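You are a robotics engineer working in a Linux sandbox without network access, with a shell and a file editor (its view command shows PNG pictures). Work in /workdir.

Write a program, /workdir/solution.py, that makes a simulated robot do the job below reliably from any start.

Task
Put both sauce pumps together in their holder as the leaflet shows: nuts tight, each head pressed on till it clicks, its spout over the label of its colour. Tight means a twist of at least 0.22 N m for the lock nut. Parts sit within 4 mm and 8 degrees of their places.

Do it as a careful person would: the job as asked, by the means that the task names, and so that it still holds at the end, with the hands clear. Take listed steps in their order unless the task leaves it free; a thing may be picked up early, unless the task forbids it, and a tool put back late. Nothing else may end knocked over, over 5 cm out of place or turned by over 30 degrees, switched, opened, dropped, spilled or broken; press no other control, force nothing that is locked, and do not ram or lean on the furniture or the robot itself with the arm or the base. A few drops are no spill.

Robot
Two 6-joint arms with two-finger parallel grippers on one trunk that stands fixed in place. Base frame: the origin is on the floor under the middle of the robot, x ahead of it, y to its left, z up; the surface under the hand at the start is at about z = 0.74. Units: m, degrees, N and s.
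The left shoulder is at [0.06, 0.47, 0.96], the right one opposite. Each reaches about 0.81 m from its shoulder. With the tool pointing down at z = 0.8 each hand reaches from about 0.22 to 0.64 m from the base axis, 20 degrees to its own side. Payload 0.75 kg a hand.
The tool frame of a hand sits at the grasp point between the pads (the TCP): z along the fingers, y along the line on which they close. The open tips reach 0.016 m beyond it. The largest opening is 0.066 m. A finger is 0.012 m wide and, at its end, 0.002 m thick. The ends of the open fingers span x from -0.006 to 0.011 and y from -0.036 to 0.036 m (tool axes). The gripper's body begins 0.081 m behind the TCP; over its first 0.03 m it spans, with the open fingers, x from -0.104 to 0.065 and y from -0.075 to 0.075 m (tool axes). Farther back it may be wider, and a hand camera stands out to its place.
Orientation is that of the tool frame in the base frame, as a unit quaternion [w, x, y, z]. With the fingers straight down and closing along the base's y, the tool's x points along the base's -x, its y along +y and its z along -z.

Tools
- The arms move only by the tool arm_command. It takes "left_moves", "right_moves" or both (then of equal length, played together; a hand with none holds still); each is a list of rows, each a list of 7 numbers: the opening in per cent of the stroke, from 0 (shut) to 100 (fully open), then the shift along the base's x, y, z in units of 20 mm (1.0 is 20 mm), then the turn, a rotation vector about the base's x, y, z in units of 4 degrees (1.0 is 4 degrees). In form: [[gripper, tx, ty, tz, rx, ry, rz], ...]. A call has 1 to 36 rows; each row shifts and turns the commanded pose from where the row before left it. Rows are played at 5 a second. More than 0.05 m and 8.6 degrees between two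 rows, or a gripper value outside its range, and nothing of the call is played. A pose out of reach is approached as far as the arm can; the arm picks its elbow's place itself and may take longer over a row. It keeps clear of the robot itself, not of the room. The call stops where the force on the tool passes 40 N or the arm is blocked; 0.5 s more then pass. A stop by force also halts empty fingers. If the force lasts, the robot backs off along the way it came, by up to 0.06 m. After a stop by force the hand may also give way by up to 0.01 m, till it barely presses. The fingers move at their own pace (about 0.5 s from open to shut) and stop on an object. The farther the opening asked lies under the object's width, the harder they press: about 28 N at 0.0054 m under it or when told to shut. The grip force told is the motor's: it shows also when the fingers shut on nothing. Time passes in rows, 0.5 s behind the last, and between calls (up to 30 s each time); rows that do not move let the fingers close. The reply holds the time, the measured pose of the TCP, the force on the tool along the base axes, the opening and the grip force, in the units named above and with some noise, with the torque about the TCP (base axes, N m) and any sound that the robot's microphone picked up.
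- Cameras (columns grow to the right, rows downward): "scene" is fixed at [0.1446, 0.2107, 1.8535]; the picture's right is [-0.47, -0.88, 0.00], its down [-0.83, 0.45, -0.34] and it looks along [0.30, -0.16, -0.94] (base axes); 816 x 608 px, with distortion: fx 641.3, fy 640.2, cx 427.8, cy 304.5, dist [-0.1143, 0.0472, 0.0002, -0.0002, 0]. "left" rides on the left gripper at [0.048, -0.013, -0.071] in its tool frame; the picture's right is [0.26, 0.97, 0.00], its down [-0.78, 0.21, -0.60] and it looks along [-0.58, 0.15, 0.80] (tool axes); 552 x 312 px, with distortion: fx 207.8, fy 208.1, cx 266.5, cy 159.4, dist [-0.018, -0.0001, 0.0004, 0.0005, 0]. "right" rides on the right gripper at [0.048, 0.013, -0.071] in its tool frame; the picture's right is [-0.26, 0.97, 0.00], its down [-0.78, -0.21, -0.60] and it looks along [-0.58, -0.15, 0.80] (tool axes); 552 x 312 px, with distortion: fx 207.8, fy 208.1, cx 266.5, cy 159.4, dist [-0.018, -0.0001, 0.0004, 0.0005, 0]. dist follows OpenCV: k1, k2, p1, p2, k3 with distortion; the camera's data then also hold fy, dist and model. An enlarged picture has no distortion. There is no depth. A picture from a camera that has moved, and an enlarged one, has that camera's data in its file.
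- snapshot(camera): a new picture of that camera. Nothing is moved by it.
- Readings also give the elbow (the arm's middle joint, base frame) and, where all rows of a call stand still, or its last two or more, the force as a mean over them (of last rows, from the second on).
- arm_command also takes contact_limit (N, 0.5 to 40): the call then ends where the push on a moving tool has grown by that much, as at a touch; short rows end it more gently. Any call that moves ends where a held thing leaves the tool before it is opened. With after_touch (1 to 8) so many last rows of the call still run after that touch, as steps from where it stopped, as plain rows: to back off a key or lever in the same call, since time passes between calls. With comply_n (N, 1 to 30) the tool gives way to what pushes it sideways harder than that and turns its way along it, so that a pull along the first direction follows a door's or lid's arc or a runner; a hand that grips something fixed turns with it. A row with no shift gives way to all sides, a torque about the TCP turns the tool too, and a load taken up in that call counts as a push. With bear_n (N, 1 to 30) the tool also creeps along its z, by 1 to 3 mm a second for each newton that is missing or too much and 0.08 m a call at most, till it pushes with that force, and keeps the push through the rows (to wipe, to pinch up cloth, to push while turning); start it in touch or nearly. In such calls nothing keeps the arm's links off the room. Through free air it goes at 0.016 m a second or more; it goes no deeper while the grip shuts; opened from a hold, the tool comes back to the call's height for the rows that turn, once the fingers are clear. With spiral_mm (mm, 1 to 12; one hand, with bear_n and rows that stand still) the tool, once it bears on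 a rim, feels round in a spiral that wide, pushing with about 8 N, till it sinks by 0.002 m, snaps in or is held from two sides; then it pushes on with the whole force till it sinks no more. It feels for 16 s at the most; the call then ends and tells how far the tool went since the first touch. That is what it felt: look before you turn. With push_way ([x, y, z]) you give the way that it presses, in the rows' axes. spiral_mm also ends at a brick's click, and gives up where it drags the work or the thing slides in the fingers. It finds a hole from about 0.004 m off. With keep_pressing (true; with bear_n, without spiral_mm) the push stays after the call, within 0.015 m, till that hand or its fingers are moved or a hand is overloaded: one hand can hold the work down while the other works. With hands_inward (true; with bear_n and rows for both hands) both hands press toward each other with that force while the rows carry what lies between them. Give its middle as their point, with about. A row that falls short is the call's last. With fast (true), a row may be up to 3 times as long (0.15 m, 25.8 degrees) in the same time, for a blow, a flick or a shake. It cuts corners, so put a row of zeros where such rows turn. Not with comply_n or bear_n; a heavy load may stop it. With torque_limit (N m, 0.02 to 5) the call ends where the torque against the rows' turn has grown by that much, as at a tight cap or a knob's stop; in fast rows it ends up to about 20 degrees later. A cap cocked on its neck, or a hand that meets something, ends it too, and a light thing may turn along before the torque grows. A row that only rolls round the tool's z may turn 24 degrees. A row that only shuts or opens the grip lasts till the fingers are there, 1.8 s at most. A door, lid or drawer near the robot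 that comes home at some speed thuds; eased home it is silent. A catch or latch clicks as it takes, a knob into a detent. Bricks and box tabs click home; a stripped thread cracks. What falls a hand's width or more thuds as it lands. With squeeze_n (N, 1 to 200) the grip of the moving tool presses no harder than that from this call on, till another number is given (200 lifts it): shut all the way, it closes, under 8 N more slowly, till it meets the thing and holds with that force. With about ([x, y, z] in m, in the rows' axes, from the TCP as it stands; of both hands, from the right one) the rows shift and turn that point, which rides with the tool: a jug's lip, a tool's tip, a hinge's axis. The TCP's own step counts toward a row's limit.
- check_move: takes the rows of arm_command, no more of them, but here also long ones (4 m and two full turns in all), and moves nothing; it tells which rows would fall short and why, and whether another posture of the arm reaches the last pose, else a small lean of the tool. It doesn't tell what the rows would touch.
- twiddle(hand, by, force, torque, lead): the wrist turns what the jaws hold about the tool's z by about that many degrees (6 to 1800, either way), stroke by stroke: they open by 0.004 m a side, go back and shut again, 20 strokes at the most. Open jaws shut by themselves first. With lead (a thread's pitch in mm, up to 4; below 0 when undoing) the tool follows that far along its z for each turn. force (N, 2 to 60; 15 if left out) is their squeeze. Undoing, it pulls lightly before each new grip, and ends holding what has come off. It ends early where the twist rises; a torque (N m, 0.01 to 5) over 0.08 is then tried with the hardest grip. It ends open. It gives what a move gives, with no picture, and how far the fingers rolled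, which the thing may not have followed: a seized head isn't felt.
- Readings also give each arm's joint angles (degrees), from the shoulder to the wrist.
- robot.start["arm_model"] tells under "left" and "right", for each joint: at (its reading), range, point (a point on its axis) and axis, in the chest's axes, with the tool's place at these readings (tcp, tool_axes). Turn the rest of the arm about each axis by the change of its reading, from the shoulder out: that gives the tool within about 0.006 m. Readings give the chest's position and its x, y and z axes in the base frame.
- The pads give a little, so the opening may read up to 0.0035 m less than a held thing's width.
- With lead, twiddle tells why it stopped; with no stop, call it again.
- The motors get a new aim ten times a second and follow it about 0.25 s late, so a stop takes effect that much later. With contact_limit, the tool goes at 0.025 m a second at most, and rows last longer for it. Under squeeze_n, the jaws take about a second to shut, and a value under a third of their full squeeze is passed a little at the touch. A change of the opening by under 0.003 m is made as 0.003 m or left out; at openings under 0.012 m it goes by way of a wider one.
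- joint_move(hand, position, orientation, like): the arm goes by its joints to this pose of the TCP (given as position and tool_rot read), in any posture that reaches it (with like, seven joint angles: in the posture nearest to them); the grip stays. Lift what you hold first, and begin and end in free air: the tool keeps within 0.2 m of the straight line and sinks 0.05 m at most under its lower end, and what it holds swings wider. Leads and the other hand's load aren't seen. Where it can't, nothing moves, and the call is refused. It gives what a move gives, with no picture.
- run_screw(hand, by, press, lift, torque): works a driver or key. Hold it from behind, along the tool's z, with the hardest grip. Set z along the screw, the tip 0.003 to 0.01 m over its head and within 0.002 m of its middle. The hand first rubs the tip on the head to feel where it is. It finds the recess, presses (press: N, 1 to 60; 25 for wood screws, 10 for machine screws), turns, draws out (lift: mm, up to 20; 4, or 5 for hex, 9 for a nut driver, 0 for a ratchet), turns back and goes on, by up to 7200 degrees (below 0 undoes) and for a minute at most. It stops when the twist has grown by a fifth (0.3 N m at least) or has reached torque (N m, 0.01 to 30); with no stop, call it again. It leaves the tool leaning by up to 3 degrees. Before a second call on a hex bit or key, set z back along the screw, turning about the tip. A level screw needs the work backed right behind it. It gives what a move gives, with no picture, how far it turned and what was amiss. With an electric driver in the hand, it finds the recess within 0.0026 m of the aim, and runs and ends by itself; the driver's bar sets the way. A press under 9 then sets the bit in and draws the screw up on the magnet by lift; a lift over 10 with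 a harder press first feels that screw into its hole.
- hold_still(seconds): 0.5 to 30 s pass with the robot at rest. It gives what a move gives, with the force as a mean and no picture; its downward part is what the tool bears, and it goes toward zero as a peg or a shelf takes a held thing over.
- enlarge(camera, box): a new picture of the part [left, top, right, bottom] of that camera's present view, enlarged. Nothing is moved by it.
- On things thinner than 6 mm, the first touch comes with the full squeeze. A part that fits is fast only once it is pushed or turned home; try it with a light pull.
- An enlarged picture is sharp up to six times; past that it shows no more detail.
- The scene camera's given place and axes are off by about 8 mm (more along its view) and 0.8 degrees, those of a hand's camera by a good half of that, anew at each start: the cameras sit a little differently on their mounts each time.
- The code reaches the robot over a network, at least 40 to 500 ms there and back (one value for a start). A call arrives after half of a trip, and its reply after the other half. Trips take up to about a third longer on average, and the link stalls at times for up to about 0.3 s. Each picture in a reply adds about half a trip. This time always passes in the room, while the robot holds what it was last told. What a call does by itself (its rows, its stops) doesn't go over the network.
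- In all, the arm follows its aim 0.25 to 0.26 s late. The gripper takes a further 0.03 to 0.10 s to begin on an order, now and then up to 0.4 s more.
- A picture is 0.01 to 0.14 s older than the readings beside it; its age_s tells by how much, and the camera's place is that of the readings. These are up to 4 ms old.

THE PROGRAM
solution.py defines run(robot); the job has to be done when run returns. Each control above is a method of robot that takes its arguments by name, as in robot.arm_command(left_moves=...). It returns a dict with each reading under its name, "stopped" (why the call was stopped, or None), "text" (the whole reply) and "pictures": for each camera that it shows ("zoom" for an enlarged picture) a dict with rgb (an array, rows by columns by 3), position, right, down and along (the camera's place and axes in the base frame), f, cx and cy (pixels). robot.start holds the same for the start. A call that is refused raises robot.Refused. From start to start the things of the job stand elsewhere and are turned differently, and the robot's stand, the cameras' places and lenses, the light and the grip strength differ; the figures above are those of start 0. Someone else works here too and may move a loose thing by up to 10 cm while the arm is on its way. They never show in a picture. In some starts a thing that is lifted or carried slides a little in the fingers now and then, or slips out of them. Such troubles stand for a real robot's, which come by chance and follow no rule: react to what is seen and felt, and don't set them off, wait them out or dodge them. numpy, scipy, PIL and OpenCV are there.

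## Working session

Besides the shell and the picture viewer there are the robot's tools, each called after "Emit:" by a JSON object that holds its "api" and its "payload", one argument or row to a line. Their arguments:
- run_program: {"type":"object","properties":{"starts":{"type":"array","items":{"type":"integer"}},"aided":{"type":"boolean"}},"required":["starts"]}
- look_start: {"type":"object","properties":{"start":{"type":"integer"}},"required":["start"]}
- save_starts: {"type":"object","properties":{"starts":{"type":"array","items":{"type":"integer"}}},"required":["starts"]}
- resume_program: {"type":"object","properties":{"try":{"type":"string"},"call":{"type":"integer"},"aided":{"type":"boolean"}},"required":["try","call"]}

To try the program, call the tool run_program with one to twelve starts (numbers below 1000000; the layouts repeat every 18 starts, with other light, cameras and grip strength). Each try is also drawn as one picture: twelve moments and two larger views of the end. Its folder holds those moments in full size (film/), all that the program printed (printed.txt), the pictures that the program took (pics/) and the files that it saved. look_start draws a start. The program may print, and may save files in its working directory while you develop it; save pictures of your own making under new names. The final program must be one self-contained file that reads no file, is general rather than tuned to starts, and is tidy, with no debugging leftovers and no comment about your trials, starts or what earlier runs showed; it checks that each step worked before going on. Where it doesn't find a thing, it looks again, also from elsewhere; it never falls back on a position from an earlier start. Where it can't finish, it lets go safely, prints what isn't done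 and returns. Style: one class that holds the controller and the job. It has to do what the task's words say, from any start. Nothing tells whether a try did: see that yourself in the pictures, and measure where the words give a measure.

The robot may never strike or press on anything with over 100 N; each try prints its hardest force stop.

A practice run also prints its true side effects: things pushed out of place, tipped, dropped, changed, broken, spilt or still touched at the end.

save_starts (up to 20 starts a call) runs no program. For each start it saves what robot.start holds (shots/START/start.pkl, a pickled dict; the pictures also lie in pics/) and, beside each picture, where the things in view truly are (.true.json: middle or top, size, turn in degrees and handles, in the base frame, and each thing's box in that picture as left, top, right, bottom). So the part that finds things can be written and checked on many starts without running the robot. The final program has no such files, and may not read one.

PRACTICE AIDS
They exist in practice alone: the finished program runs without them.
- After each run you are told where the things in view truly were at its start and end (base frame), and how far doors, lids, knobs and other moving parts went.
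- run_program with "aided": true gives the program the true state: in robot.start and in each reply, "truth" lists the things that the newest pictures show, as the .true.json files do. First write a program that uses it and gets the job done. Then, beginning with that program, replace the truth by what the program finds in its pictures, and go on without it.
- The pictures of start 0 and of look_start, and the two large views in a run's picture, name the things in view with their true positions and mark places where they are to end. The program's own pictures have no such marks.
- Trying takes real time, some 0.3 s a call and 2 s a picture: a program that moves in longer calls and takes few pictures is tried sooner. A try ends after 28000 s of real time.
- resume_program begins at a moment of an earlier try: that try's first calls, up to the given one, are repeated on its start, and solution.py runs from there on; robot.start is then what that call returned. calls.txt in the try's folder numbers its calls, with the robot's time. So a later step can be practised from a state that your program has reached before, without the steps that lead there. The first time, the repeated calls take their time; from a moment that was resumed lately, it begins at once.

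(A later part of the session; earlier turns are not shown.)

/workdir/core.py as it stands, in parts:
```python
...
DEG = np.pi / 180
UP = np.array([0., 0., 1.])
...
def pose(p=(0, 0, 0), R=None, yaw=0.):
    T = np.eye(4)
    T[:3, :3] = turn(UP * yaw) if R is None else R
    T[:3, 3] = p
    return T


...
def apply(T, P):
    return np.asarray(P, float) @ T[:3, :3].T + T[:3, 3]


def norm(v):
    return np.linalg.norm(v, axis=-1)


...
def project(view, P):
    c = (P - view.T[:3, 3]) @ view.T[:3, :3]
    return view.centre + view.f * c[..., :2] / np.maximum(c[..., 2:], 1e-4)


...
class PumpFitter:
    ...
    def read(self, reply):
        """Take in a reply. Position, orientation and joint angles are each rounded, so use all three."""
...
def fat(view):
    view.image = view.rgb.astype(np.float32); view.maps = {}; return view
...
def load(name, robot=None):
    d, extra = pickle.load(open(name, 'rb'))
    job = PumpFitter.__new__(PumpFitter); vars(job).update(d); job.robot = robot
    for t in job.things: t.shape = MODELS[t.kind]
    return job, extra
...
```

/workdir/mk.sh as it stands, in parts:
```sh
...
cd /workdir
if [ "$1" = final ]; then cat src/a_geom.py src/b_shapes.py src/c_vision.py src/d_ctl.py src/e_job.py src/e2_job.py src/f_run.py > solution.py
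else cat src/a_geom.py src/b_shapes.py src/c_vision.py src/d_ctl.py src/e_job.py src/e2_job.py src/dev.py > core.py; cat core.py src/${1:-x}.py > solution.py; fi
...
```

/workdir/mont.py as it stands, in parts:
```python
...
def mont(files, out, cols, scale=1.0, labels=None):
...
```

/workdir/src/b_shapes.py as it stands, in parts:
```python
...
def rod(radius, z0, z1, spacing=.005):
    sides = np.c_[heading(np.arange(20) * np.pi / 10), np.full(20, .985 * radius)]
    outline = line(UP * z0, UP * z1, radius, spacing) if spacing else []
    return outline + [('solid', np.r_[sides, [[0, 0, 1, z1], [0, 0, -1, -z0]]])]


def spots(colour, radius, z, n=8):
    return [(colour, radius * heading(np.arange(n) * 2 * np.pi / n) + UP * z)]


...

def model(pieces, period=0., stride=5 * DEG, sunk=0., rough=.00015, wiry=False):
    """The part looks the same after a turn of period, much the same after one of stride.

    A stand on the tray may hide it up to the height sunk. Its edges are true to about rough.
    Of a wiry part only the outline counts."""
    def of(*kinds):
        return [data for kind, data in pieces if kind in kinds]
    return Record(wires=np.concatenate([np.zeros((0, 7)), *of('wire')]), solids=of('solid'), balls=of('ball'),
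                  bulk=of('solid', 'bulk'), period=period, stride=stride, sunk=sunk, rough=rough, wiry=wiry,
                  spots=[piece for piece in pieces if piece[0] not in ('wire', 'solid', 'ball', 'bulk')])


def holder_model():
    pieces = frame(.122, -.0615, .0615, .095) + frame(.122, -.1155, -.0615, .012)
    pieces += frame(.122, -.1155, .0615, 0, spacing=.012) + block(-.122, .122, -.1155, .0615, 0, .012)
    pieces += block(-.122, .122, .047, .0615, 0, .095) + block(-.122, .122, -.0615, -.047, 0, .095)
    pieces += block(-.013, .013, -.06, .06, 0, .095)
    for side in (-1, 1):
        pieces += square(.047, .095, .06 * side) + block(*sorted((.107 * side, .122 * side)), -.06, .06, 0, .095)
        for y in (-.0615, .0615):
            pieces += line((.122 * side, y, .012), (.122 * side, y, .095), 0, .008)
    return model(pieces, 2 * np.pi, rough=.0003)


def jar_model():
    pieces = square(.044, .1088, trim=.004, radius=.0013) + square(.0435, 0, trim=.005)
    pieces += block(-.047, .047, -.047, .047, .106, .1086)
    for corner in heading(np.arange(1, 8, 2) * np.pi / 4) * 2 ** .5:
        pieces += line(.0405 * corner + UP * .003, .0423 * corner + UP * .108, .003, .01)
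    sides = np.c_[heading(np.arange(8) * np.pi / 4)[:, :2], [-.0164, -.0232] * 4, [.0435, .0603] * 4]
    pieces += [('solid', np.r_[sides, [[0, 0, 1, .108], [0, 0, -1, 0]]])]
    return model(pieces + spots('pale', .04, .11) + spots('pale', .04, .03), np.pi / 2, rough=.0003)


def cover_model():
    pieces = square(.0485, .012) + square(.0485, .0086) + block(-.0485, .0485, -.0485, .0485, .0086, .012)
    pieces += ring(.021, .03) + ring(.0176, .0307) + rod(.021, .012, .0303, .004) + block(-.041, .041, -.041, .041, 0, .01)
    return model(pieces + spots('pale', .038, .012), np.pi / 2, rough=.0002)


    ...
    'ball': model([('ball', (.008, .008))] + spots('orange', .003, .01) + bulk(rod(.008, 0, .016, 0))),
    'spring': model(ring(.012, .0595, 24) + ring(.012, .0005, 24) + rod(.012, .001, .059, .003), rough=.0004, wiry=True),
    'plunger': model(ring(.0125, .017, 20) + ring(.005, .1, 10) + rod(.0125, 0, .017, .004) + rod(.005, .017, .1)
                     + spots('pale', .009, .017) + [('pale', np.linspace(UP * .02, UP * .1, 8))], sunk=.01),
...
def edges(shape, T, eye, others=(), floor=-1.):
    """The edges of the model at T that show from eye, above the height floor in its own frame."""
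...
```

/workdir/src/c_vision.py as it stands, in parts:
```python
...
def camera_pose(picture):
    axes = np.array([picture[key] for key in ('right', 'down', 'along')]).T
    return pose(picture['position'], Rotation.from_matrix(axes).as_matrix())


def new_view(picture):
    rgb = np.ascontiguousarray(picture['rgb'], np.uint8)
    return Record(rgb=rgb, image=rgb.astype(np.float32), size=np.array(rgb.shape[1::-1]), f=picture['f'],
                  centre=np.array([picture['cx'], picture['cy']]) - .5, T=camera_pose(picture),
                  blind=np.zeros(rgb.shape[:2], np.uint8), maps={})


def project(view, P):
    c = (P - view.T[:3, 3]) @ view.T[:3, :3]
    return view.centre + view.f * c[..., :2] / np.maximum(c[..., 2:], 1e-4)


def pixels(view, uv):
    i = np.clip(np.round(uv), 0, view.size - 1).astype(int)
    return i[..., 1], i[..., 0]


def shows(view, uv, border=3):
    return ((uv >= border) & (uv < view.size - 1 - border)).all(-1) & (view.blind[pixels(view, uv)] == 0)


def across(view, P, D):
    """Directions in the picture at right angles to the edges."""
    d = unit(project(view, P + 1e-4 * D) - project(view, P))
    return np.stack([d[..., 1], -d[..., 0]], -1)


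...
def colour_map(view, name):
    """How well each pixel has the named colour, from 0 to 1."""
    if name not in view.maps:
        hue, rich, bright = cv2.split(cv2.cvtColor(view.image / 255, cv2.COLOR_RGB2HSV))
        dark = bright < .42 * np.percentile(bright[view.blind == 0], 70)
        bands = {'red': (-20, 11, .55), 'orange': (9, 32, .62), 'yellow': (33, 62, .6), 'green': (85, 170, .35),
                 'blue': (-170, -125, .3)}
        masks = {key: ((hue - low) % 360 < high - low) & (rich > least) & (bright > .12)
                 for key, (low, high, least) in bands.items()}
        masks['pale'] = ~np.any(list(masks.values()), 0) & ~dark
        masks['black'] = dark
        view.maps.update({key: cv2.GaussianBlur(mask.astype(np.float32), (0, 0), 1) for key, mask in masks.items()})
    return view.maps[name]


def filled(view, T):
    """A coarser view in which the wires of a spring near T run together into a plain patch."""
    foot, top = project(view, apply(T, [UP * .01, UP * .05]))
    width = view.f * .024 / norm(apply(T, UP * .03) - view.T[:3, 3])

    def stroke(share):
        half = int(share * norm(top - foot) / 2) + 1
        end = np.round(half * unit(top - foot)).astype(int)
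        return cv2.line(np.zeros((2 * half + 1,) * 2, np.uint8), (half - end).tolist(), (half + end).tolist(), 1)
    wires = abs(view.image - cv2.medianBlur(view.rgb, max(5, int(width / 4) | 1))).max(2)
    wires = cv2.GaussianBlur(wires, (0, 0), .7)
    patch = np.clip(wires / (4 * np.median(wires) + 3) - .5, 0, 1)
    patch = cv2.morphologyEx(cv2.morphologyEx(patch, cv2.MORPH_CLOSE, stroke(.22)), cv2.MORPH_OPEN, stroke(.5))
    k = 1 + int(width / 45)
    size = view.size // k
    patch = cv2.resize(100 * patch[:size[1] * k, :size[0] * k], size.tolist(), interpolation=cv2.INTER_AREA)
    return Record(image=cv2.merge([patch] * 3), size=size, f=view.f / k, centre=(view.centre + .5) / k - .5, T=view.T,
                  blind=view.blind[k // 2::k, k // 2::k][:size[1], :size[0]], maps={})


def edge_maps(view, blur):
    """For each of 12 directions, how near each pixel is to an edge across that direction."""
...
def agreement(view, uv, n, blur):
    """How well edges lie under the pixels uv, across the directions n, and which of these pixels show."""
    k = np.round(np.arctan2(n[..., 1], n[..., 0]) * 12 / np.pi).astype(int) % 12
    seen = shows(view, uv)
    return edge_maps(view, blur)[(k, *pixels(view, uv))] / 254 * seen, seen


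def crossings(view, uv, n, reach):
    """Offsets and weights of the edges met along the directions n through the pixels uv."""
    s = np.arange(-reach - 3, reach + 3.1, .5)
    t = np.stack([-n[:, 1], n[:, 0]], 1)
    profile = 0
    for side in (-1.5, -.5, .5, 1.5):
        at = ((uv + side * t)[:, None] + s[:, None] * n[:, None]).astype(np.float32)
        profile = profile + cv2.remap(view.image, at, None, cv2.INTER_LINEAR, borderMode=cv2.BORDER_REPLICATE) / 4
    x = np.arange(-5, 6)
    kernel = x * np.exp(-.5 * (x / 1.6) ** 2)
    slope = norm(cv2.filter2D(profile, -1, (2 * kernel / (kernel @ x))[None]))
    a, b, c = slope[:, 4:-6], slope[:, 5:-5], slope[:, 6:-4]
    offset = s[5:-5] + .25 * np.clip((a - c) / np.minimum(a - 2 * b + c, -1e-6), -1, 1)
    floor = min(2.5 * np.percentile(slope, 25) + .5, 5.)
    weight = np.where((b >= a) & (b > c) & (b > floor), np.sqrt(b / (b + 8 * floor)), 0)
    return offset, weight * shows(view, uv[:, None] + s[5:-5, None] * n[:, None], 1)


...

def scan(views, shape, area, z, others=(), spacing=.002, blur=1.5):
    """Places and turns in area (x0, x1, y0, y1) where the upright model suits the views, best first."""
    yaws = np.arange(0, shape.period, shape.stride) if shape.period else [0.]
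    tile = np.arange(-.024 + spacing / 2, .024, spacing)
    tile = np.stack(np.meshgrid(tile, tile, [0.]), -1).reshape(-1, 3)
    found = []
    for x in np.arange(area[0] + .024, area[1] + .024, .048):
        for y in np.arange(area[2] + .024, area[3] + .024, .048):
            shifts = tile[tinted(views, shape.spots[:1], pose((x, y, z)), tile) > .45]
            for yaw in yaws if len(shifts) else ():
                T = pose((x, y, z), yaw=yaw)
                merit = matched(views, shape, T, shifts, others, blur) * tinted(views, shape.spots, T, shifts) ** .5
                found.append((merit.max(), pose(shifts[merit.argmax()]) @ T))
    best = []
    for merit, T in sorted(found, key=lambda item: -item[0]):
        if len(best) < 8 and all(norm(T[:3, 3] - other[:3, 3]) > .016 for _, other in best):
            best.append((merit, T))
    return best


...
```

View /workdir/start0/pics/000_scene.png

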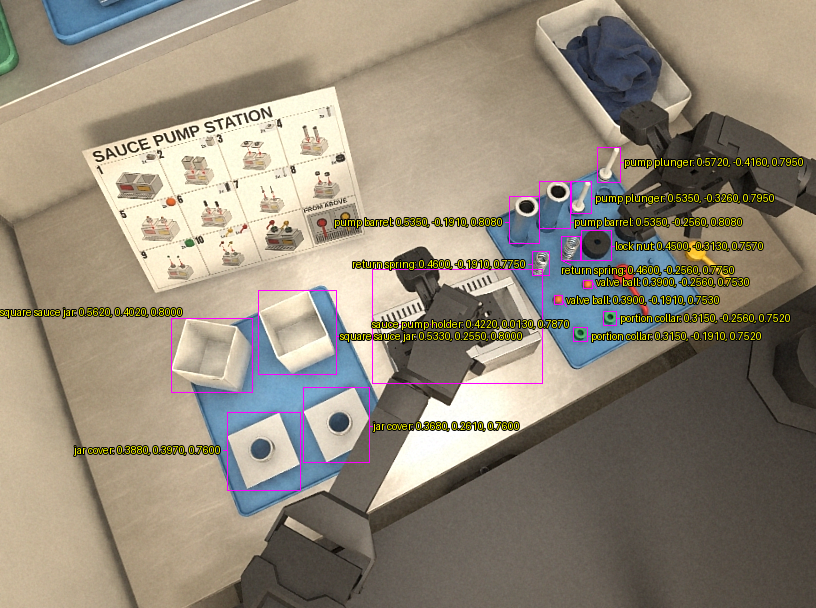

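```bash
cd /workdir && cat runs/026_start0/log.txt | cut -c1-260 | tail -50; ls runs/026_start0; ls runs/021_start1; cat mont.py
```

```text
head [ 0.37 -0.33  0.74] 179.56346033018008
  hold cost 0.0 tilt 35
   look 552 right red head 0.81 [ 0.47 -0.15 -0.    0.05 -0.18  0.02] n72 s2.0
   look 554 right red head 0.81 [-0.27  0.1  -0.07  0.04 -0.11 -0.47] n98 s1.8
  at grasp [-0.06 -0.68 -1.15  0.08  0.33 -0.16]
  shut 0.0363 28.0 [-0.51 -0.62 -0.87  0.36  0.18  0.18]
  lifted 0.0363
   look 560 right red head 0.80 [0.11 0.47 0.56 1.47 2.03 0.83] n84 s1.5
   look 562 right red head 0.82 [ 0.09  0.31 -0.14  0.08  0.22  0.19] n85 s0.7
   look 562 right plunger 1.00 [-0.43  0.03  0.02 -0.01 -0.01  0.  ] n14 s0.8
   look 563 left plunger 0.94 [ 0.05  0.09  0.03 -0.    0.   -0.  ] n19 s0.9
      moved red head (np.float64(0.76), np.float64(3.5))
   look 563 left red head 0.77 [-0.67 -0.17  0.51  0.4   1.32  0.37] n70 s2.2
  off [-0.89 -0.61 -2.33 -0.6   2.24  0.82] change [-0.36 -0.    0.11 -0.47 -1.45 -0.51]
== mark headlined call 566 t 1409 01:08:12
entered [([0.37, 0.06, 0.965], -64.0, 2, 0.948), ([0.402, 0.075, 0.906], -51.0, 1, 0.856)] [0.07, -0.08, 0.0] [-1.9, -2.8, -0.9] None []
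   look 568 left red head 0.84 [-0.07 -0.   -0.2   0.06  0.03  0.24] n69 s0.7
   look 568 left plunger 0.90 [ 0.07  0.1  -0.01  0.   -0.    0.  ] n14 s0.7
   look 569 right red head 0.84 [-0.06 -0.01  0.22 -0.23 -0.56 -0.02] n86 s1.6
   look 569 right plunger 1.00 [-0.02 -0.04  0.   -0.    0.01 -0.  ] n12 s0.5
   look 570 left nut 0.96 [ 0.9  -0.21 -0.28 -0.04 -0.02  0.  ] n57 s3.2
F 4 [405.48  74.33 951.19] [([0.371, 0.062, 0.963], -64.0, 3, 0.945), ([0.403, 0.077, 0.906], -50.0, 1, 0.856)] [-0.1, 0.1, -0.02] [1.2, 1.2, 6.1] None []
t: 1416.3
F 8 [406.12  74.74 950.4 ] [([0.372, 0.062, 0.961], -63.0, 4, 0.944), ([0.403, 0.077, 0.906], -50.0, 1, 0.856)] [-0.14, 0.1, -0.04] [1.5, 0.4, 9.9] None []
t: 1418.1
F 12 [406.68  75.69 950.06] [([0.373, 0.063, 0.961], -63.0, 4, 0.943), ([0.403, 0.078, 0.906], -50.0, 2, 0.856)] [-0.1, 0.07, -0.01] [0.6, 1.1, 11.4] None []
t: 1420.0
F 16 [407.26  76.96 949.73] [([0.373, 0.064, 0.96], -63.0, 5, 0.941), ([0.404, 0.078, 0.906], -50.0, 2, 0.856)] [-0.15, 0.07, 0.01] [-0.8, -1.6, 15.3] None []
t: 1421.9
F 20 [408.72  78.68 948.96] [([0.374, 0.065, 0.961], -64.0, 2, 0.944), ([0.404, 0.079, 0.906], -49.0, 2, 0.856)] [-0.15, 0.09, 0.02] [-1.4, -3.1, 18.3] None []
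t: 1423.8
F 25 [410.17  80.89 943.82] [([0.374, 0.067, 0.959], -65.0, 3, 0.942), ([0.405, 0.079, 0.906], -50.0, 3, 0.856)] [-0.09, 0.09, -0.01] [-3.0, -5.3, 23.4] None ['heard: snap']
t: 1425.6
F 30 [411.7   83.71 942.84] [([0.375, 0.069, 0.96], -66.0, 5, 0.942), ([0.405, 0.08, 0.907], -50.0, 4, 0.856)] [-0.05, 0.08, 0.01] [-3.2, -7.3, 28.4] None []
t: 1427.4
   look 578 left red head 0.43 [0. 0. 0. 0. 0. 0.] n69 s1.4
up [([0.37, 0.062, 0.958], -68.0, 2, 0.943), ([0.403, 0.076, 0.906], -52.0, 1, 0.856)] [0.23, -0.12, 0.07] [3.9, 4.9, 22.7] None []
   look 582 left red head 0.93 [ 3.52  0.3  -3.08  1.47 -3.38 -0.06] n90 s4.0
end [([0.373, 0.059, 0.955], -60.0, 5, 0.936), ([0.404, 0.077, 0.906], -44.0, 0, 0.856)] [-0.12, 0.02, 0.02] [0.8, 1.2, -0.7] None []
calls.txt
film
film.png
headlined.pkl
log.txt
o
pics
printed.txt
solution.py
calls.txt
film
film.png
log.txt
pics
printed.txt
solution.py
views.pkl
import sys, numpy as np
from PIL import Image, ImageDraw
def mont(files, out, cols, scale=1.0, labels=None):
    ims=[Image.open(f).convert('RGB') if isinstance(f,str) else Image.fromarray(f) for f in files]
    ims=[i.resize((int(i.width*scale),int(i.height*scale)),Image.LANCZOS) if scale!=1 else i for i in ims]
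    w=max(i.width for i in ims); h=max(i.height for i in ims)
    rows=(len(ims)+cols-1)//cols
    M=Image.new('RGB',(w*cols,h*rows))
    d=ImageDraw.Draw(M)
    for k,i in enumerate(ims):
        M.paste(i,((k%cols)*w,(k//cols)*h))
        l = labels[k] if labels else (files[k][-32:] if isinstance(files[k],str) else str(k))
        d.text(((k%cols)*w+3,(k//cols)*h+3),l,fill=(255,255,0))
    M.save(out)
if __name__=='__main__':
    mont(sys.argv[4:],sys.argv[1],int(sys.argv[2]),float(sys.argv[3]))
```

```bash
cd /workdir && for r in 023 024 025; do echo "--- $r"; sed -n '/^def tr(\|^def run(robot)/,$p' runs/${r}_start0/solution.py | cut -c1-240; done; grep -h STOP runs/*/log.txt | cut -c1-200 | sort | uniq -c | sort -rn | head -12
```

```text
--- 023
def run(robot):
    job = begin(robot, '022_start0/spring0.pkl'); arm = job.right
    try:
        job.fit_part('spring', job.pumps[1]); truth(job, 'spring'); mark(job, 'spring1')
        for i, pump in enumerate(job.pumps):
            job.fit_part('plunger', pump); truth(job, 'plunger'); mark(job, 'plunger' + str(i))
        pump = job.pumps[0]
        part = job.parts['nut'][0]
        job.pick(arm, part, pump); mark(job, 'nutpicked')
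        goal = job.bring(arm, part, pump)
        job.line_up(arm, part, pump, goal); mark(job, 'nutlined'); truth(job, 'nut', 'plunger')
        for h in (-.003, -.009):
            job.approach(arm, goal(h), .008, trust=0)
            log('  entered', gap(job.tool(arm) @ part.T, goal(0) @ part.T) * S, job.reply[arm.name + '_force'])
            for eye in (job.left, arm): job.look(eye, [part, pump.parts['plunger']], np.r_[job.joint_points(part, pump), [apply(pump.parts['barrel'].T, UP * .1)]])
            truth(job, 'nut', 'plunger')
        mark(job, 'nutentered')
    except Exception:
        log(traceback.format_exc())
--- 024
def tr(job, tag):
    for t in job.robot.truth:
        if t['name'] == 'lock nut' and t['centre'][1] > -.1: log(tag, t['centre'], t['yaw'], t['tilt'], job.reply['right_wrist_torque'], job.reply['right_force'], (job.tool(job.right) @ job.H)[:3, 3] * 1000, job.reply['stopped'], [l for l i
def run(robot):
    job = begin(robot, '023_start0/nutentered.pkl'); arm = job.right
    try:
        pump = job.pumps[0]; part = job.parts['nut'][0]; job.H = part.T
        c = pump.parts['barrel'].T[:3, 3] * [1, 1, 0]
        yaw0 = bearing(job.where(part)[:, 0])
        for z in (.90, .885, .878, .872):
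            job.glide(arm, pose(c + UP * z, yaw=yaw0) @ inv(part.T), pace=.015, trust=0); tr(job, 'down %.3f' % z)
        job.look(job.left, [pump.parts['barrel'], part], apply(pose(c), spots('', .04, .87)[0][1]))
        mark(job, 'nutdown')
        z = job.where(part)[2, 3]
        radial = job.radial(arm, c)
        def G(phi, z): return aimed(c + UP * (z + .014), radial + phi, 30 * DEG, .01) @ pose((-.002, 0, 0))
        def swing(a, b, z, step, **kw):
            path = [arm.q]
            for s in np.linspace(0, 1, int(abs(b - a) / step * 1.5) + 3)[1:]:
                path.append(job.joints_for(arm, G(a + (b - a) * s * s * (3 - 2 * s), z), path[-1]))
            job.follow(arm, path[1:], **kw)
        job.set_grip(arm, .066); tr(job, 'released')
        part.arm = arm.load = None; job.suppose(part, pose(c + UP * z), .001, .002, .01, 0)
        job.look(job.left, [part]); z = part.T[2, 3]
        phi = 0
        for k in range(16):
            swing(phi, 40 * DEG, z, 8 * DEG, trust=.5); tr(job, ' back')
            job.set_grip(arm, 0); tr(job, ' shut')
            swing(40 * DEG, -40 * DEG, z - .002, 6 * DEG, trust=0, torque_limit=.25); tr(job, 'turn%d' % k)
            phi = wrap(bearing(job.tool(arm)[:3, 1]) - np.pi / 2 - radial)
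            stopped = job.reply['stopped']
            job.set_grip(arm, .066); tr(job, ' open')
            z = [t for t in job.robot.truth if t['name'] == 'lock nut' and t['centre'][1] > -.1][0]['foot_top_z'][0]
            if stopped and k > 1: break
        job.look(job.left, [part])
        mark(job, 'nutturned')
    except Exception:
        log(traceback.format_exc())
--- 025
def tr(job, tag, *names):
    log(tag, [(t['centre'], t['yaw'], t['tilt'], t['foot_top_z'][0]) for n in names for t in job.robot.truth if n in t['name'] and t['centre'][1] > .02 and t['centre'][1] < .15], job.reply['right_wrist_torque'], job.reply['right_force'], jo
def run(robot):
    job = begin(robot, '024_start0/nutturned.pkl'); arm = job.right
    WAYS['collar'] = way('plunger', .1, .03, .058, .009, .0145, .04, 200, .0008, .0006)
    WAYS['red head'] = way('plunger', .1, .0, .0, .019, .012, .056, 200, .001, .0006)
    try:
        pump = job.pumps[0]; part = job.parts['nut'][0]; part.seated = True; pump.parts['nut'] = part
        c = pump.parts['barrel'].T[:3, 3] * [1, 1, 0]
        job.suppose(part, pose(c + UP * .8735), .002, .001, .01, 0)
        job.look(job.left, [part, pump.parts['cover'], pump.parts['plunger']])
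        radial = job.radial(arm, c); z = .8735; c = part.T[:3, 3] * [1, 1, 0]
        def G(phi, z): return aimed(c + UP * (z + .014), radial + phi, 30 * DEG, .01) @ pose((-.002, 0, 0))
        def swing(a, b, z, step, **kw):
            path = [arm.q]
            for s in np.linspace(0, 1, int(abs(b - a) / step) + 2)[1:]:
                path.append(job.joints_for(arm, G(a + (b - a) * s, z), path[-1]))
            job.follow(arm, path[1:], **kw)
        def now(): return wrap(bearing(job.tool(arm)[:3, 1]) - np.pi / 2 - radial)
        swing(now(), 25 * DEG, z, 8 * DEG); job.set_grip(arm, 0)
        for lim in (.25, .35, .45, .6, .8):
            swing(now(), now() - 25 * DEG, z, 3 * DEG, trust=0, torque_limit=lim); tr(job, 'lim %.2f phi %.1f' % (lim, now() / DEG), 'nut', 'cover', 'holder')
            if now() < -35 * DEG: break
        job.set_grip(arm, .066); tr(job, 'open', 'nut', 'cover')
        job.glide(arm, raised(job.tool(arm), .09)); mark(job, 'torqued')
        job.look(job.left, [part, pump.parts['cover'], pump.parts['plunger']])
        job.fit_part('collar', pump); tr(job, 'collar', 'collar', 'plunger'); mark(job, 'collar0')
        head = job.parts['red head'][0]; log('head', head.T[:3, 3], bearing(head.T[:, 0]) / DEG)
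        job.holds = lambda arm, part: [(aimed(UP * .019, yaw, tilt * DEG, .012) @ pose((-.002, 0, 0)), 0) for yaw in np.r_[-40:41:10, 140:221:10] * DEG for tilt in (30, 35)]
        job.pick(arm, head, pump)
        goal = job.bring(arm, head, pump)
        job.line_up(arm, head, pump, goal); mark(job, 'headlined')
        pts = np.r_[job.joint_points(head, pump), [apply(pump.parts['barrel'].T, UP * .1)]]
        job.approach(arm, goal(-.007), .012, trust=0); tr(job, 'entered', 'head', 'plunger')
        for eye in (job.left, arm): job.look(eye, [head, pump.parts['plunger']], pts)
        job.look(job.left, [pump.parts['nut']], pts)
        for F in (4, 8, 12, 16, 20, 25, 30):
            job.play(arm, [], rest=5, bear_n=F, push_way=[0, 0, -1], comply_n=2); arm.lag = np.zeros(6)
            tr(job, 'F %d %s' % (F, job.where(head)[:3, 3] * 1000), 'head', 'plunger', 'holder'); log(job.reply['text'].split('\n')[0][:200])
            if 'click' in job.reply['text']: break
        job.look(job.left, [head], pts)
        job.glide(arm, goal(-.008), pace=.015); tr(job, 'up', 'head', 'plunger')
        job.set_grip(arm, .056); head.arm = arm.load = None; head.T = goal(-.008) @ head.T
        job.glide(arm, raised(job.tool(arm), .04)); job.loosen(head, .002, .004, .02, .05); job.look(job.left, [head], pts); tr(job, 'end', 'head', 'plunger')
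    except Exception:
        log(traceback.format_exc())
      1 STOP stopped in row 4 (right hand): the torque grew by the amount asked; the commanded pose is now the measured one t: 1272.4
      1 STOP stopped in row 4 (right hand): the held thing left the tool; the commanded pose is now the measured one t: 671.3
      1 STOP stopped in row 3 (right hand): the torque grew by the amount asked; the commanded pose is now the measured one t: 1270.8
      1 STOP stopped in row 3 (right hand): the torque grew by the amount asked; the commanded pose is now the measured one t: 1269.5
      1 STOP stopped in row 3 (right hand): the torque grew by the amount asked; the commanded pose is now the measured one t: 1268.1
      1 STOP stopped in row 22 (right hand): the torque grew by the amount asked; the commanded pose is now the measured one t: 1258.3
```

```bash
cd /workdir && grep -v "look\|moved" runs/024_start0/log.txt | cut -c1-200 | tail -42; grep -v "look\|moved" runs/023_start0/log.txt | cut -c1-160 | sed -n 12,34p
```

```text
 back [0.404, 0.076, 0.891] 172.0 0 [0.07, -0.04, -0.07] [-3.1, -4.1, -0.9] [406.45  70.23 878.15] None []
 shut [0.403, 0.078, 0.891] 173.0 0 [-0.14, -0.1, 0.07] [3.5, 3.9, 2.1] [405.14  72.64 878.35] None []
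turn6 [0.402, 0.078, 0.892] 92.0 2 [0.29, 0.14, 0.03] [-2.9, -2.5, 0.7] [403.7   73.1  879.85] None []
 open [0.403, 0.077, 0.891] 92.0 0 [-0.07, 0.04, -0.06] [1.4, 4.1, 0.7] [404.35  71.88 876.61] None []
 back [0.403, 0.077, 0.891] 92.0 0 [0.08, -0.05, -0.06] [-3.4, -4.5, -0.7] [406.91  70.46 878.17] None []
 shut [0.404, 0.078, 0.891] 92.0 0 [0.1, 0.08, 0.0] [-0.7, -1.0, 1.7] [406.51  70.91 878.05] None []
turn7 [0.405, 0.079, 0.891] 11.0 2 [0.28, 0.12, 0.03] [0.8, 2.6, 2.6] [404.12  73.82 879.02] None []
 open [0.404, 0.077, 0.89] 11.0 0 [0.01, 0.02, -0.01] [0.0, 1.6, -0.5] [404.95  72.63 878.07] None []
 back [0.404, 0.077, 0.89] 11.0 0 [0.03, -0.06, -0.03] [-1.4, -0.1, -0.5] [406.87  71.56 877.41] None []
 shut [0.404, 0.077, 0.89] 12.0 0 [-0.15, 0.02, 0.02] [0.3, 0.3, 0.6] [406.22  71.16 877.27] None []
turn8 [0.403, 0.077, 0.891] -68.0 2 [0.34, -0.01, 0.07] [-0.9, -2.6, -0.8] [403.49  72.85 878.53] None []
 open [0.403, 0.076, 0.889] -68.0 0 [0.11, -0.01, 0.04] [-1.2, -3.2, 0.3] [405.4   70.77 878.33] None []
 back [0.403, 0.076, 0.889] -68.0 0 [0.07, -0.06, -0.03] [-3.8, -3.9, -1.7] [407.21  70.2  875.96] None []
 shut [0.404, 0.077, 0.89] -68.0 0 [0.09, -0.05, -0.02] [-5.2, -4.3, 0.1] [405.5   71.54 878.15] None []
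turn9 [0.404, 0.078, 0.89] -149.0 2 [0.03, 0.1, -0.03] [-1.8, -1.6, 0.2] [404.45  73.   879.36] None []
 open [0.404, 0.077, 0.889] -149.0 0 [-0.09, 0.03, -0.01] [0.5, 3.2, 1.2] [406.    72.56 878.75] None []
 back [0.404, 0.077, 0.889] -149.0 0 [0.1, -0.07, -0.06] [-3.1, -4.2, -1.0] [406.27  69.88 875.9 ] None []
 shut [0.404, 0.077, 0.889] -149.0 0 [0.05, -0.02, -0.07] [-5.2, -5.5, -0.9] [405.96  69.92 876.67] None []
turn10 [0.405, 0.079, 0.889] 130.0 2 [0.33, -0.05, 0.03] [-1.6, -4.4, 1.6] [403.89  73.69 877.73] None []
 open [0.404, 0.077, 0.888] 130.0 0 [-0.08, 0.02, -0.04] [1.4, 3.2, 0.0] [406.26  71.79 873.79] None []
 back [0.404, 0.077, 0.888] 130.0 0 [0.04, -0.05, -0.04] [-2.3, -1.7, -0.7] [408.25  70.65 874.96] None []
 shut [0.404, 0.078, 0.888] 130.0 0 [-0.1, 0.06, 0.07] [0.7, 0.8, 3.7] [406.21  71.91 875.77] None []
turn11 [0.404, 0.078, 0.889] 50.0 2 [0.2, 0.01, -0.01] [-0.5, -1.0, -0.2] [404.29  73.38 877.03] None []
 open [0.404, 0.077, 0.887] 50.0 0 [0.1, 0.0, 0.05] [-1.7, -5.1, -1.4] [404.97  71.71 876.66] None []
 back [0.404, 0.077, 0.887] 50.0 0 [-0.07, 0.06, 0.04] [3.0, 4.2, 0.2] [406.93  71.28 872.98] None []
 shut [0.404, 0.077, 0.888] 50.0 0 [0.06, 0.08, -0.01] [0.1, 0.9, 0.8] [405.8   70.89 872.67] None []
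turn12 [0.403, 0.077, 0.889] -31.0 2 [0.35, 0.15, -0.01] [-2.4, -2.0, 0.1] [403.37  72.53 874.37] None []
 open [0.403, 0.076, 0.887] -31.0 0 [-0.07, 0.07, -0.06] [1.7, 3.7, 1.0] [405.06  70.99 872.44] None []
 back [0.403, 0.076, 0.887] -31.0 0 [0.05, -0.07, -0.03] [-3.7, -4.4, -0.8] [405.99  70.53 874.37] None []
 shut [0.404, 0.077, 0.887] -31.0 0 [0.05, -0.11, -0.02] [-1.5, -1.9, 0.4] [406.34  71.57 874.88] None []
STOP stopped in row 22 (right hand): the torque grew by the amount asked; the commanded pose is now the measured one t: 1258.3
left_position: [0.2571, 0.2176, 0.9959]
left_tool_rot: [0.304, 0.292, 0.899, -0.117]
left_force: [-0.2, -0.6, -0.9]
left_wrist_torque: [0.0, 0.02, 0.01]
left_grip_width: 0.066
left_finger_force: 0.0
left_joint angles: [59.9, -26.4, 0.0, 136.2, -21.8, 36.1, 37.7]
left_elbow: [0.0201, 0.5391
turn13 [0.402, 0.076, 0.887] -80.0 1 [0.09, 0.19, 0.09] [1.9, 4.0, 2.7] [405.91  72.79 874.58] stopped in row 22 (right hand): the torque grew by the amount asked; the commanded pose is now the measur
 open [0.402, 0.075, 0.886] -79.0 0 [-0.01, -0.03, 0.01] [2.2, 4.6, -0.5] [405.36  72.43 869.53] None []
== mark nutturned call 505 t 1260 00:45:19
  seated [   0.21    0.1  -100.02   -0.2     0.16  -90.01]
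   truth return spring [0.391, -0.046, 0.826] -80.0 0 [0.796, 0.856]
   truth return spring [0.404, 0.074, 0.826] -66.0 0 [0.796, 0.856]
== mark spring1 call 343 t 821 00:18:33
  hold cost 0.5 tilt 35
  at grasp [-0.23 -0.93 -0.29  0.12  0.09  0.07]
  shut 0.0087 28.0 [ 0.   -1.45  0.06 -0.11 -0.04 -0.04]
  lifted 0.0087
  off [ 0.54 -0.24 -0.4  -0.97  0.55  0.13] change [ 0.25  0.99  3.3   0.9  -0.18 -0.  ]
  off [ 0.53 -0.23 -0.41 -1.02  0.62  0.15] change [ 0.03  0.14  0.03  0.11 -0.13  0.  ]
  lined [-0.56 -0.34  0.62  0.03  0.17  0.16]
  entered [ 0.58  2.4  -2.82  0.62 -0.39  0.  ] [-1.8, -2.3, 2.8]
  depth [ 0.5   1.71 -3.45  0.21 -0.9  20.  ]
  off [ 1.73  1.17 11.21  0.67  0.08 -0.36] change [ 0.39  0.52 -0.39 -0.15 -0.32  0.  ]
  lined [-0.   -0.18 -0.68 -0.14  0.04 -0.08]
  entered [ 1.19  2.04 -3.43  0.58 -0.32 -0.02] [-1.4, -0.6, -1.0]
  depth [-0.12  0.55 -3.62 -0.37 -0.04 19.99]
  down [ 0.13  0.48  1.81  0.13 -0.05 -0.16] [1.1, 2.1, 0.5]
  text [] []
  seated [  0.25  -0.04 -38.65  -0.07  -0.23  20.  ]
   truth pump plunger [0.405, 0.074, 0.906] -43.0 0 [0.856, 0.956]
   truth pump plunger [0.572, -0.416, 0.795] -75.0 0 [0.745, 0.845]
== mark plunger0 call 378 t 901 00:21:14
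```

```bash
cd /workdir && cat > t6.py <<'EOF'
import json,glob,numpy as np
for s in range(18):
    T={}
    for f in glob.glob('shots/%d/pics/*.true.json'%s):
        d=json.load(open(f)); d=d if isinstance(d,list) else d.get('things',d)
        for t in d: T.setdefault(t['name'],{})[tuple(t['centre'])]=t
    h=list(T['sauce pump holder'].values())[0]; yaw=np.radians(h['yaw']); c=np.array(h['centre'][:2])+.027*np.array([-np.sin(yaw),np.cos(yaw)])
    P=[c+s_*.06*np.array([np.cos(yaw),np.sin(yaw)]) for s_ in(-1,1)]
    R=[np.linalg.norm(p-[.06,-.47]) for p in P]; L=[np.linalg.norm(p-[.06,.47]) for p in P]
    b=[k[:2] for k in T.get('pump barrel',{})]; cv=[k[:2] for k in T.get('jar cover',{})]+[k[:2] for k in T.get('square sauce jar',{})]
    print(s,np.round(c,3),h['yaw'],'R',np.round(R,3),'L',np.round(L,3),'barrel',b[:1],'left minY %.3f'%min([x[1] for x in cv] or [9]), 'leftmax %.3f'%max([np.linalg.norm(np.array(x)-[.06,.47]) for x in cv] or [0]), 'plg',[k[:2] for k in T.get('pump plunger',{})], [n for n in T if n not in('sauce pump holder','square sauce jar','jar cover','pump barrel','pump plunger','return spring','valve ball','portion collar','lock nut')])
EOF
python3 t6.py
```

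```text
0 [0.395 0.015] 85.0 R [0.538 0.643] L [0.611 0.521] barrel [(0.535, -0.191)] left minY 0.255 leftmax 0.520 plg [(0.535, -0.326), (0.572, -0.416)] []
1 [0.499 0.074] 73.0 R [0.644 0.755] L [0.619 0.569] barrel [(0.585, -0.141)] left minY 0.336 leftmax 0.512 plg [(0.602, -0.401), (0.566, -0.301)] []
2 [0.398 0.025] -6.0 R [0.573 0.63 ] L [0.52  0.601] barrel [(0.519, -0.193)] left minY 0.252 leftmax 0.499 plg [(0.55, -0.362), (0.543, -0.42)] []
3 [0.433 0.079] 24.0 R [0.613 0.715] L [0.524 0.564] barrel [(0.585, -0.141)] left minY 0.324 leftmax 0.519 plg [(0.596, -0.426), (0.585, -0.341)] []
4 [0.476 0.083] -21.0 R [0.678 0.711] L [0.513 0.624] barrel [(0.585, -0.141)] left minY 0.298 leftmax 0.559 plg [(0.618, -0.4), (0.516, -0.421)] []
5 [0.479 0.016] -90.0 R [0.688 0.598] L [0.575 0.663] barrel [(0.535, -0.188)] left minY 0.290 leftmax 0.486 plg [(0.521, -0.36), (0.498, -0.486)] []
6 [ 0.407 -0.036] -167.0 R [0.604 0.51 ] L [0.638 0.595] barrel [(0.535, -0.191)] left minY 0.248 leftmax 0.509 plg [(0.535, -0.326), (0.517, -0.369)] []
7 [ 0.396 -0.027] -165.0 R [0.604 0.51 ] L [0.622 0.583] barrel [(0.535, -0.191)] left minY 0.244 leftmax 0.507 plg [(0.535, -0.326), (0.558, -0.473)] []
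8 [0.427 0.009] 107.0 R [0.571 0.64 ] L [0.645 0.534] barrel [(0.535, -0.191)] left minY 0.276 leftmax 0.518 plg [(0.476, -0.482), (0.557, -0.409)] []
9 [0.418 0.003] -101.0 R [0.647 0.54 ] L [0.55 0.63] barrel [(0.535, -0.191)] left minY 0.267 leftmax 0.533 plg [(0.57, -0.402), (0.527, -0.472)] []
10 [0.449 0.017] 97.0 R [0.583 0.667] L [0.648 0.549] barrel [(0.535, -0.191)] left minY 0.285 leftmax 0.498 plg [(0.572, -0.33), (0.54, -0.452)] []
11 [0.529 0.07 ] -88.0 R [0.76  0.673] L [0.578 0.658] barrel [(0.585, -0.141)] left minY 0.341 leftmax 0.540 plg [(0.556, -0.284), (0.611, -0.415)] []
12 [0.472 0.091] 24.0 R [0.644 0.748] L [0.539 0.586] barrel [(0.535, -0.141)] left minY 0.299 leftmax 0.525 plg [(0.52, -0.315), (0.561, -0.368)] []
13 [ 0.445 -0.046] 84.0 R [0.526 0.622] L [0.689 0.601] barrel [(0.535, -0.241)] left minY 0.222 leftmax 0.535 plg [(0.568, -0.427), (0.496, -0.523)] []
14 [0.411 0.015] 92.0 R [0.553 0.647] L [0.624 0.527] barrel [(0.535, -0.191)] left minY 0.266 leftmax 0.526 plg [(0.507, -0.462), (0.565, -0.483)] []
15 [0.469 0.065] 84.0 R [0.623 0.725] L [0.615 0.54 ] barrel [(0.585, -0.141)] left minY 0.301 leftmax 0.491 plg [(0.616, -0.292), (0.591, -0.421)] []
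16 [0.392 0.034] -26.0 R [0.599 0.614] L [0.495 0.602] barrel [(0.535, -0.191)] left minY 0.272 leftmax 0.470 plg [(0.574, -0.468), (0.535, -0.391)] []
17 [0.477 0.123] 6.0 R [0.687 0.766] L [0.503 0.586] barrel [(0.574, -0.143)] left minY 0.327 leftmax 0.530 plg [(0.571, -0.278), (0.576, -0.371)] []
```

```bash
cd /workdir && cp -r src old/src_0130 && cat > t7.py <<'EOF'
import core
from core import *
from mont import mont
core.log=lambda *a: None
ims=[]
for s in (1,8,14):
    job,e=load('runs/021_start%d/views.pkl'%s); views=[fat(v) for v in e['views']]
    sp=[t for t in e['truth']+e['truth2'] if t['name']=='return spring'][0]
    for v in views[7:]:
        uv=project(v,np.array(sp['centre']))
        x,y=np.clip(uv,40,v.size-40).astype(int)
        ims.append(cv2.resize(v.rgb[y-40:y+40,x-40:x+40][::-1,::-1],None,fx=2,fy=2,interpolation=cv2.INTER_CUBIC))
mont(ims,'v/a.png',7,1)
EOF
python3 t7.py
```

```text
(no output)
```

View /workdir/v/a.png

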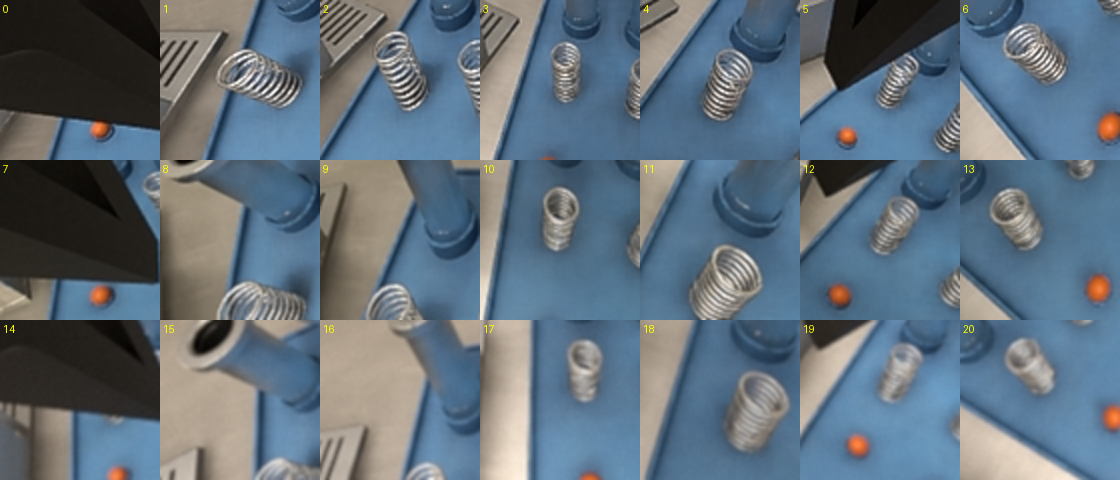

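```bash
cd /workdir && python3 - <<'EOF'
import re
s=open('src/c_vision.py').read()
s=s.replace("""        view.maps.update({key: cv2.GaussianBlur(mask.astype(np.float32), (0, 0), 1) for key, mask in masks.items()})
    return view.maps[name]
""","""        view.maps.update({key: cv2.GaussianBlur(255 * mask.astype(np.uint8), (0, 0), 1) for key, mask in masks.items()})
    return view.maps[name]


def softened(view):
    \"\"\"The view blurred till the wires of a distant spring run together.\"\"\"
    return Record(**{**vars(view), 'image': cv2.GaussianBlur(view.image, (0, 0), 1.3), 'maps': {}})
""").replace("from 0 to 1.\"\"\"\n    if name","from 0 to 255.\"\"\"\n    if name")
s=s.replace("""- view.T[:3, 3])

    def stroke""","""- view.T[:3, 3])
    if width < 35:
        return softened(view)

    def stroke""")
i=s.index('def scan(')
s=s[:i]+'''def scan(views, shape, area, z, others=()):
    """Places and turns in area (x0, x1, y0, y1) where the upright model suits the views, best first."""
    views = [softened(view) for view in views] if shape.wiry else views
    spacing, blur = (.005, 4.) if shape.big else (.002, 2.)
    yaws = np.arange(0, shape.period, 7.5 * DEG) if shape.period else np.zeros(1)
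    side = 26 * spacing
    tile = np.arange(spacing - side, side, 2 * spacing) / 2
    tile = np.stack(np.meshgrid(tile, tile, [0.]), -1).reshape(-1, 3)
    found = np.zeros((0, 5))
    for x in np.arange(area[0], area[1], side) + side / 2:
        for y in np.arange(area[2], area[3], side) + side / 2:
            middle = np.array([x, y, z])
            near = [view for view in views if shows(view, project(view, middle + tile[::45] + UP * .02)).mean() > .3]
            near = sorted(near, key=lambda view: norm(view.T[:3, 3] - middle))[:5]
            shifts = tile[tinted(near, shape.spots[:1], pose(middle), tile) > .45]
            if near and len(shifts):
                merits = np.array([matched(near, shape, T, shifts, others, blur) * tinted(near, shape.spots, T, shifts) ** .5
                                   for T in (pose(middle, yaw=yaw) for yaw in yaws)])
                found = np.r_[found, np.c_[merits.max(0), middle + shifts, yaws[merits.argmax(0)]]]
    best = []
    while len(found) and len(best) < 10:
        merit, *place, yaw = found[found[:, 0].argmax()]
        best.append((merit, pose(place, yaw=yaw)))
        found = found[norm(found[:, 1:4] - place) > 8 * spacing]
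    return best


def tinted(views, spots, T, shifts=np.zeros((1, 3))):
    """For each shift of the model, the share of its spots that have their colour in the views."""
    good, count = np.zeros(len(shifts)) + 1e-9, 0
    for view in views:
        for colour, points in spots:
            uv = project(view, apply(T, points) + shifts[:, None])
            seen = shows(view, uv)
            good, count = good + (colour_map(view, colour)[pixels(view, uv)] * seen).sum(1) / 255, count + seen.sum(1)
    return good / (count + 1) if spots else good + 1


def matched(views, shape, T, shifts=np.zeros((1, 3)), others=(), blur=2., unseen=0.):
    """For each shift of the model, the share of its edges that the views bear out."""
    good, count = np.zeros(len(shifts)), 0
    for view in views:
        P, D = edges(shape, T, view.T[:3, 3], others, shape.sunk - 1e-6)
        thin = slice(None, None, 1 + len(P) // 80)
        P, D = P[thin], D[thin]
        if len(P):
            value, seen = agreement(view, project(view, P + shifts[:, None]), across(view, P, D), blur)
            good, count = good + value.sum(1) / len(P), count + seen.mean(1)
    return (good + .3 * unseen) / (count + .3)


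def on_tray(views, shape, T):
    """Whether the model at T plainly stands on a tray: the trays are blue."""
    return tinted(views, spots('blue', .058 if shape.big else .037, 0, 16), T)[0] > .45
'''
s=s.replace("""    k = np.round(np.arctan2(n[..., 1], n[..., 0]) * 12 / np.pi).astype(int) % 12
    seen = shows(view, uv)
    return edge_maps(view, blur)[(k, *pixels(view, uv))] / 254 * seen, seen
""","""    k = np.round(np.arctan2(n[..., 1], n[..., 0]) * 12 / np.pi).astype(int) % 12
    at = pixels(view, uv)
    seen = view.blind[at] == 0
    return edge_maps(view, blur)[(k, *at)] * seen / 254, seen
""")
s=s.replace("""    i = np.clip(np.round(uv), 0, view.size - 1).astype(int)
    return i[..., 1], i[..., 0]


def shows(view, uv, border=3):
    return ((uv >= border) & (uv < view.size - 1 - border)).all(-1) & (view.blind[pixels(view, uv)] == 0)
""","""    \"\"\"Rows and columns of the pixels uv. What lies outside the picture falls on its blind border.\"\"\"
    return tuple(np.clip(uv[..., i] + .5, 0, view.size[i] - 1).astype(int) for i in (1, 0))


def shows(view, uv):
    return view.blind[pixels(view, uv)] == 0
""")
s=s.replace("""                  centre=np.array([picture['cx'], picture['cy']]) - .5, T=camera_pose(picture),
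                  blind=np.zeros(rgb.shape[:2], np.uint8), maps={})
""","""                  centre=np.array([picture['cx'], picture['cy']]) - .5, T=camera_pose(picture),
                  blind=bordered(np.zeros(rgb.shape[:2], np.uint8)), maps={})


def bordered(blind):
    return np.pad(blind[2:-2, 2:-2], 2, constant_values=1)
""")
s=s.replace("blind=view.blind[k // 2::k, k // 2::k][:size[1], :size[0]], maps={})","blind=bordered(view.blind[k // 2::k, k // 2::k][:size[1], :size[0]]), maps={})")
s=s.replace("* n[:, None], 1)\n","* n[:, None])\n")
open('src/c_vision.py','w').write(s)

s=open('src/b_shapes.py').read()
s=s.replace('''def model(pieces, period=0., stride=5 * DEG, sunk=0., rough=.00015, wiry=False):
    """The part looks the same after a turn of period, much the same after one of stride.
''','''def model(pieces, period=0., big=False, sunk=0., rough=.00015, wiry=False):
    """The part looks the same after a turn of period; one without a period is round.
''').replace("period=period, stride=stride,","period=period, big=big,")
s=s.replace("model(pieces, 2 * np.pi, rough=.0003)","model(pieces, 2 * np.pi, big=True, rough=.0003)").replace("np.pi / 2, rough=.0003)","np.pi / 2, big=True, rough=.0003)").replace("np.pi / 2, rough=.0002)","np.pi / 2, big=True, rough=.0002)")
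s=s.replace("""rod(.012, .001, .059, .003), rough=.0004, wiry=True),""","""rod(.012, .001, .059, .003)
                    + spots('pale', .009, .04) + spots('pale', .009, .02), rough=.0004, wiry=True),""")
open('src/b_shapes.py','w').write(s)
EOF
grep -n "shows(" src/*.py | grep -v "def shows" | cut -c1-170
```

```text
src/c_vision.py:136:    return offset, weight * shows(view, uv[:, None] + s[5:-5, None] * n[:, None])
src/c_vision.py:154:        keep = shows(view, project(view, P))
src/c_vision.py:177:    keep = shows(view, project(view, P))
src/c_vision.py:212:            near = [view for view in views if shows(view, project(view, middle + tile[::45] + UP * .02)).mean() > .3]
src/c_vision.py:233:            seen = shows(view, uv)
src/dev.py:40:        uv = project(view, P); n = across(view, P, D); ok = shows(view, uv, 0)
src/e_job.py:32:        central = [view for view in views if shows(view, project(view, np.array([.45, .03, .8])), 30)] or views
```

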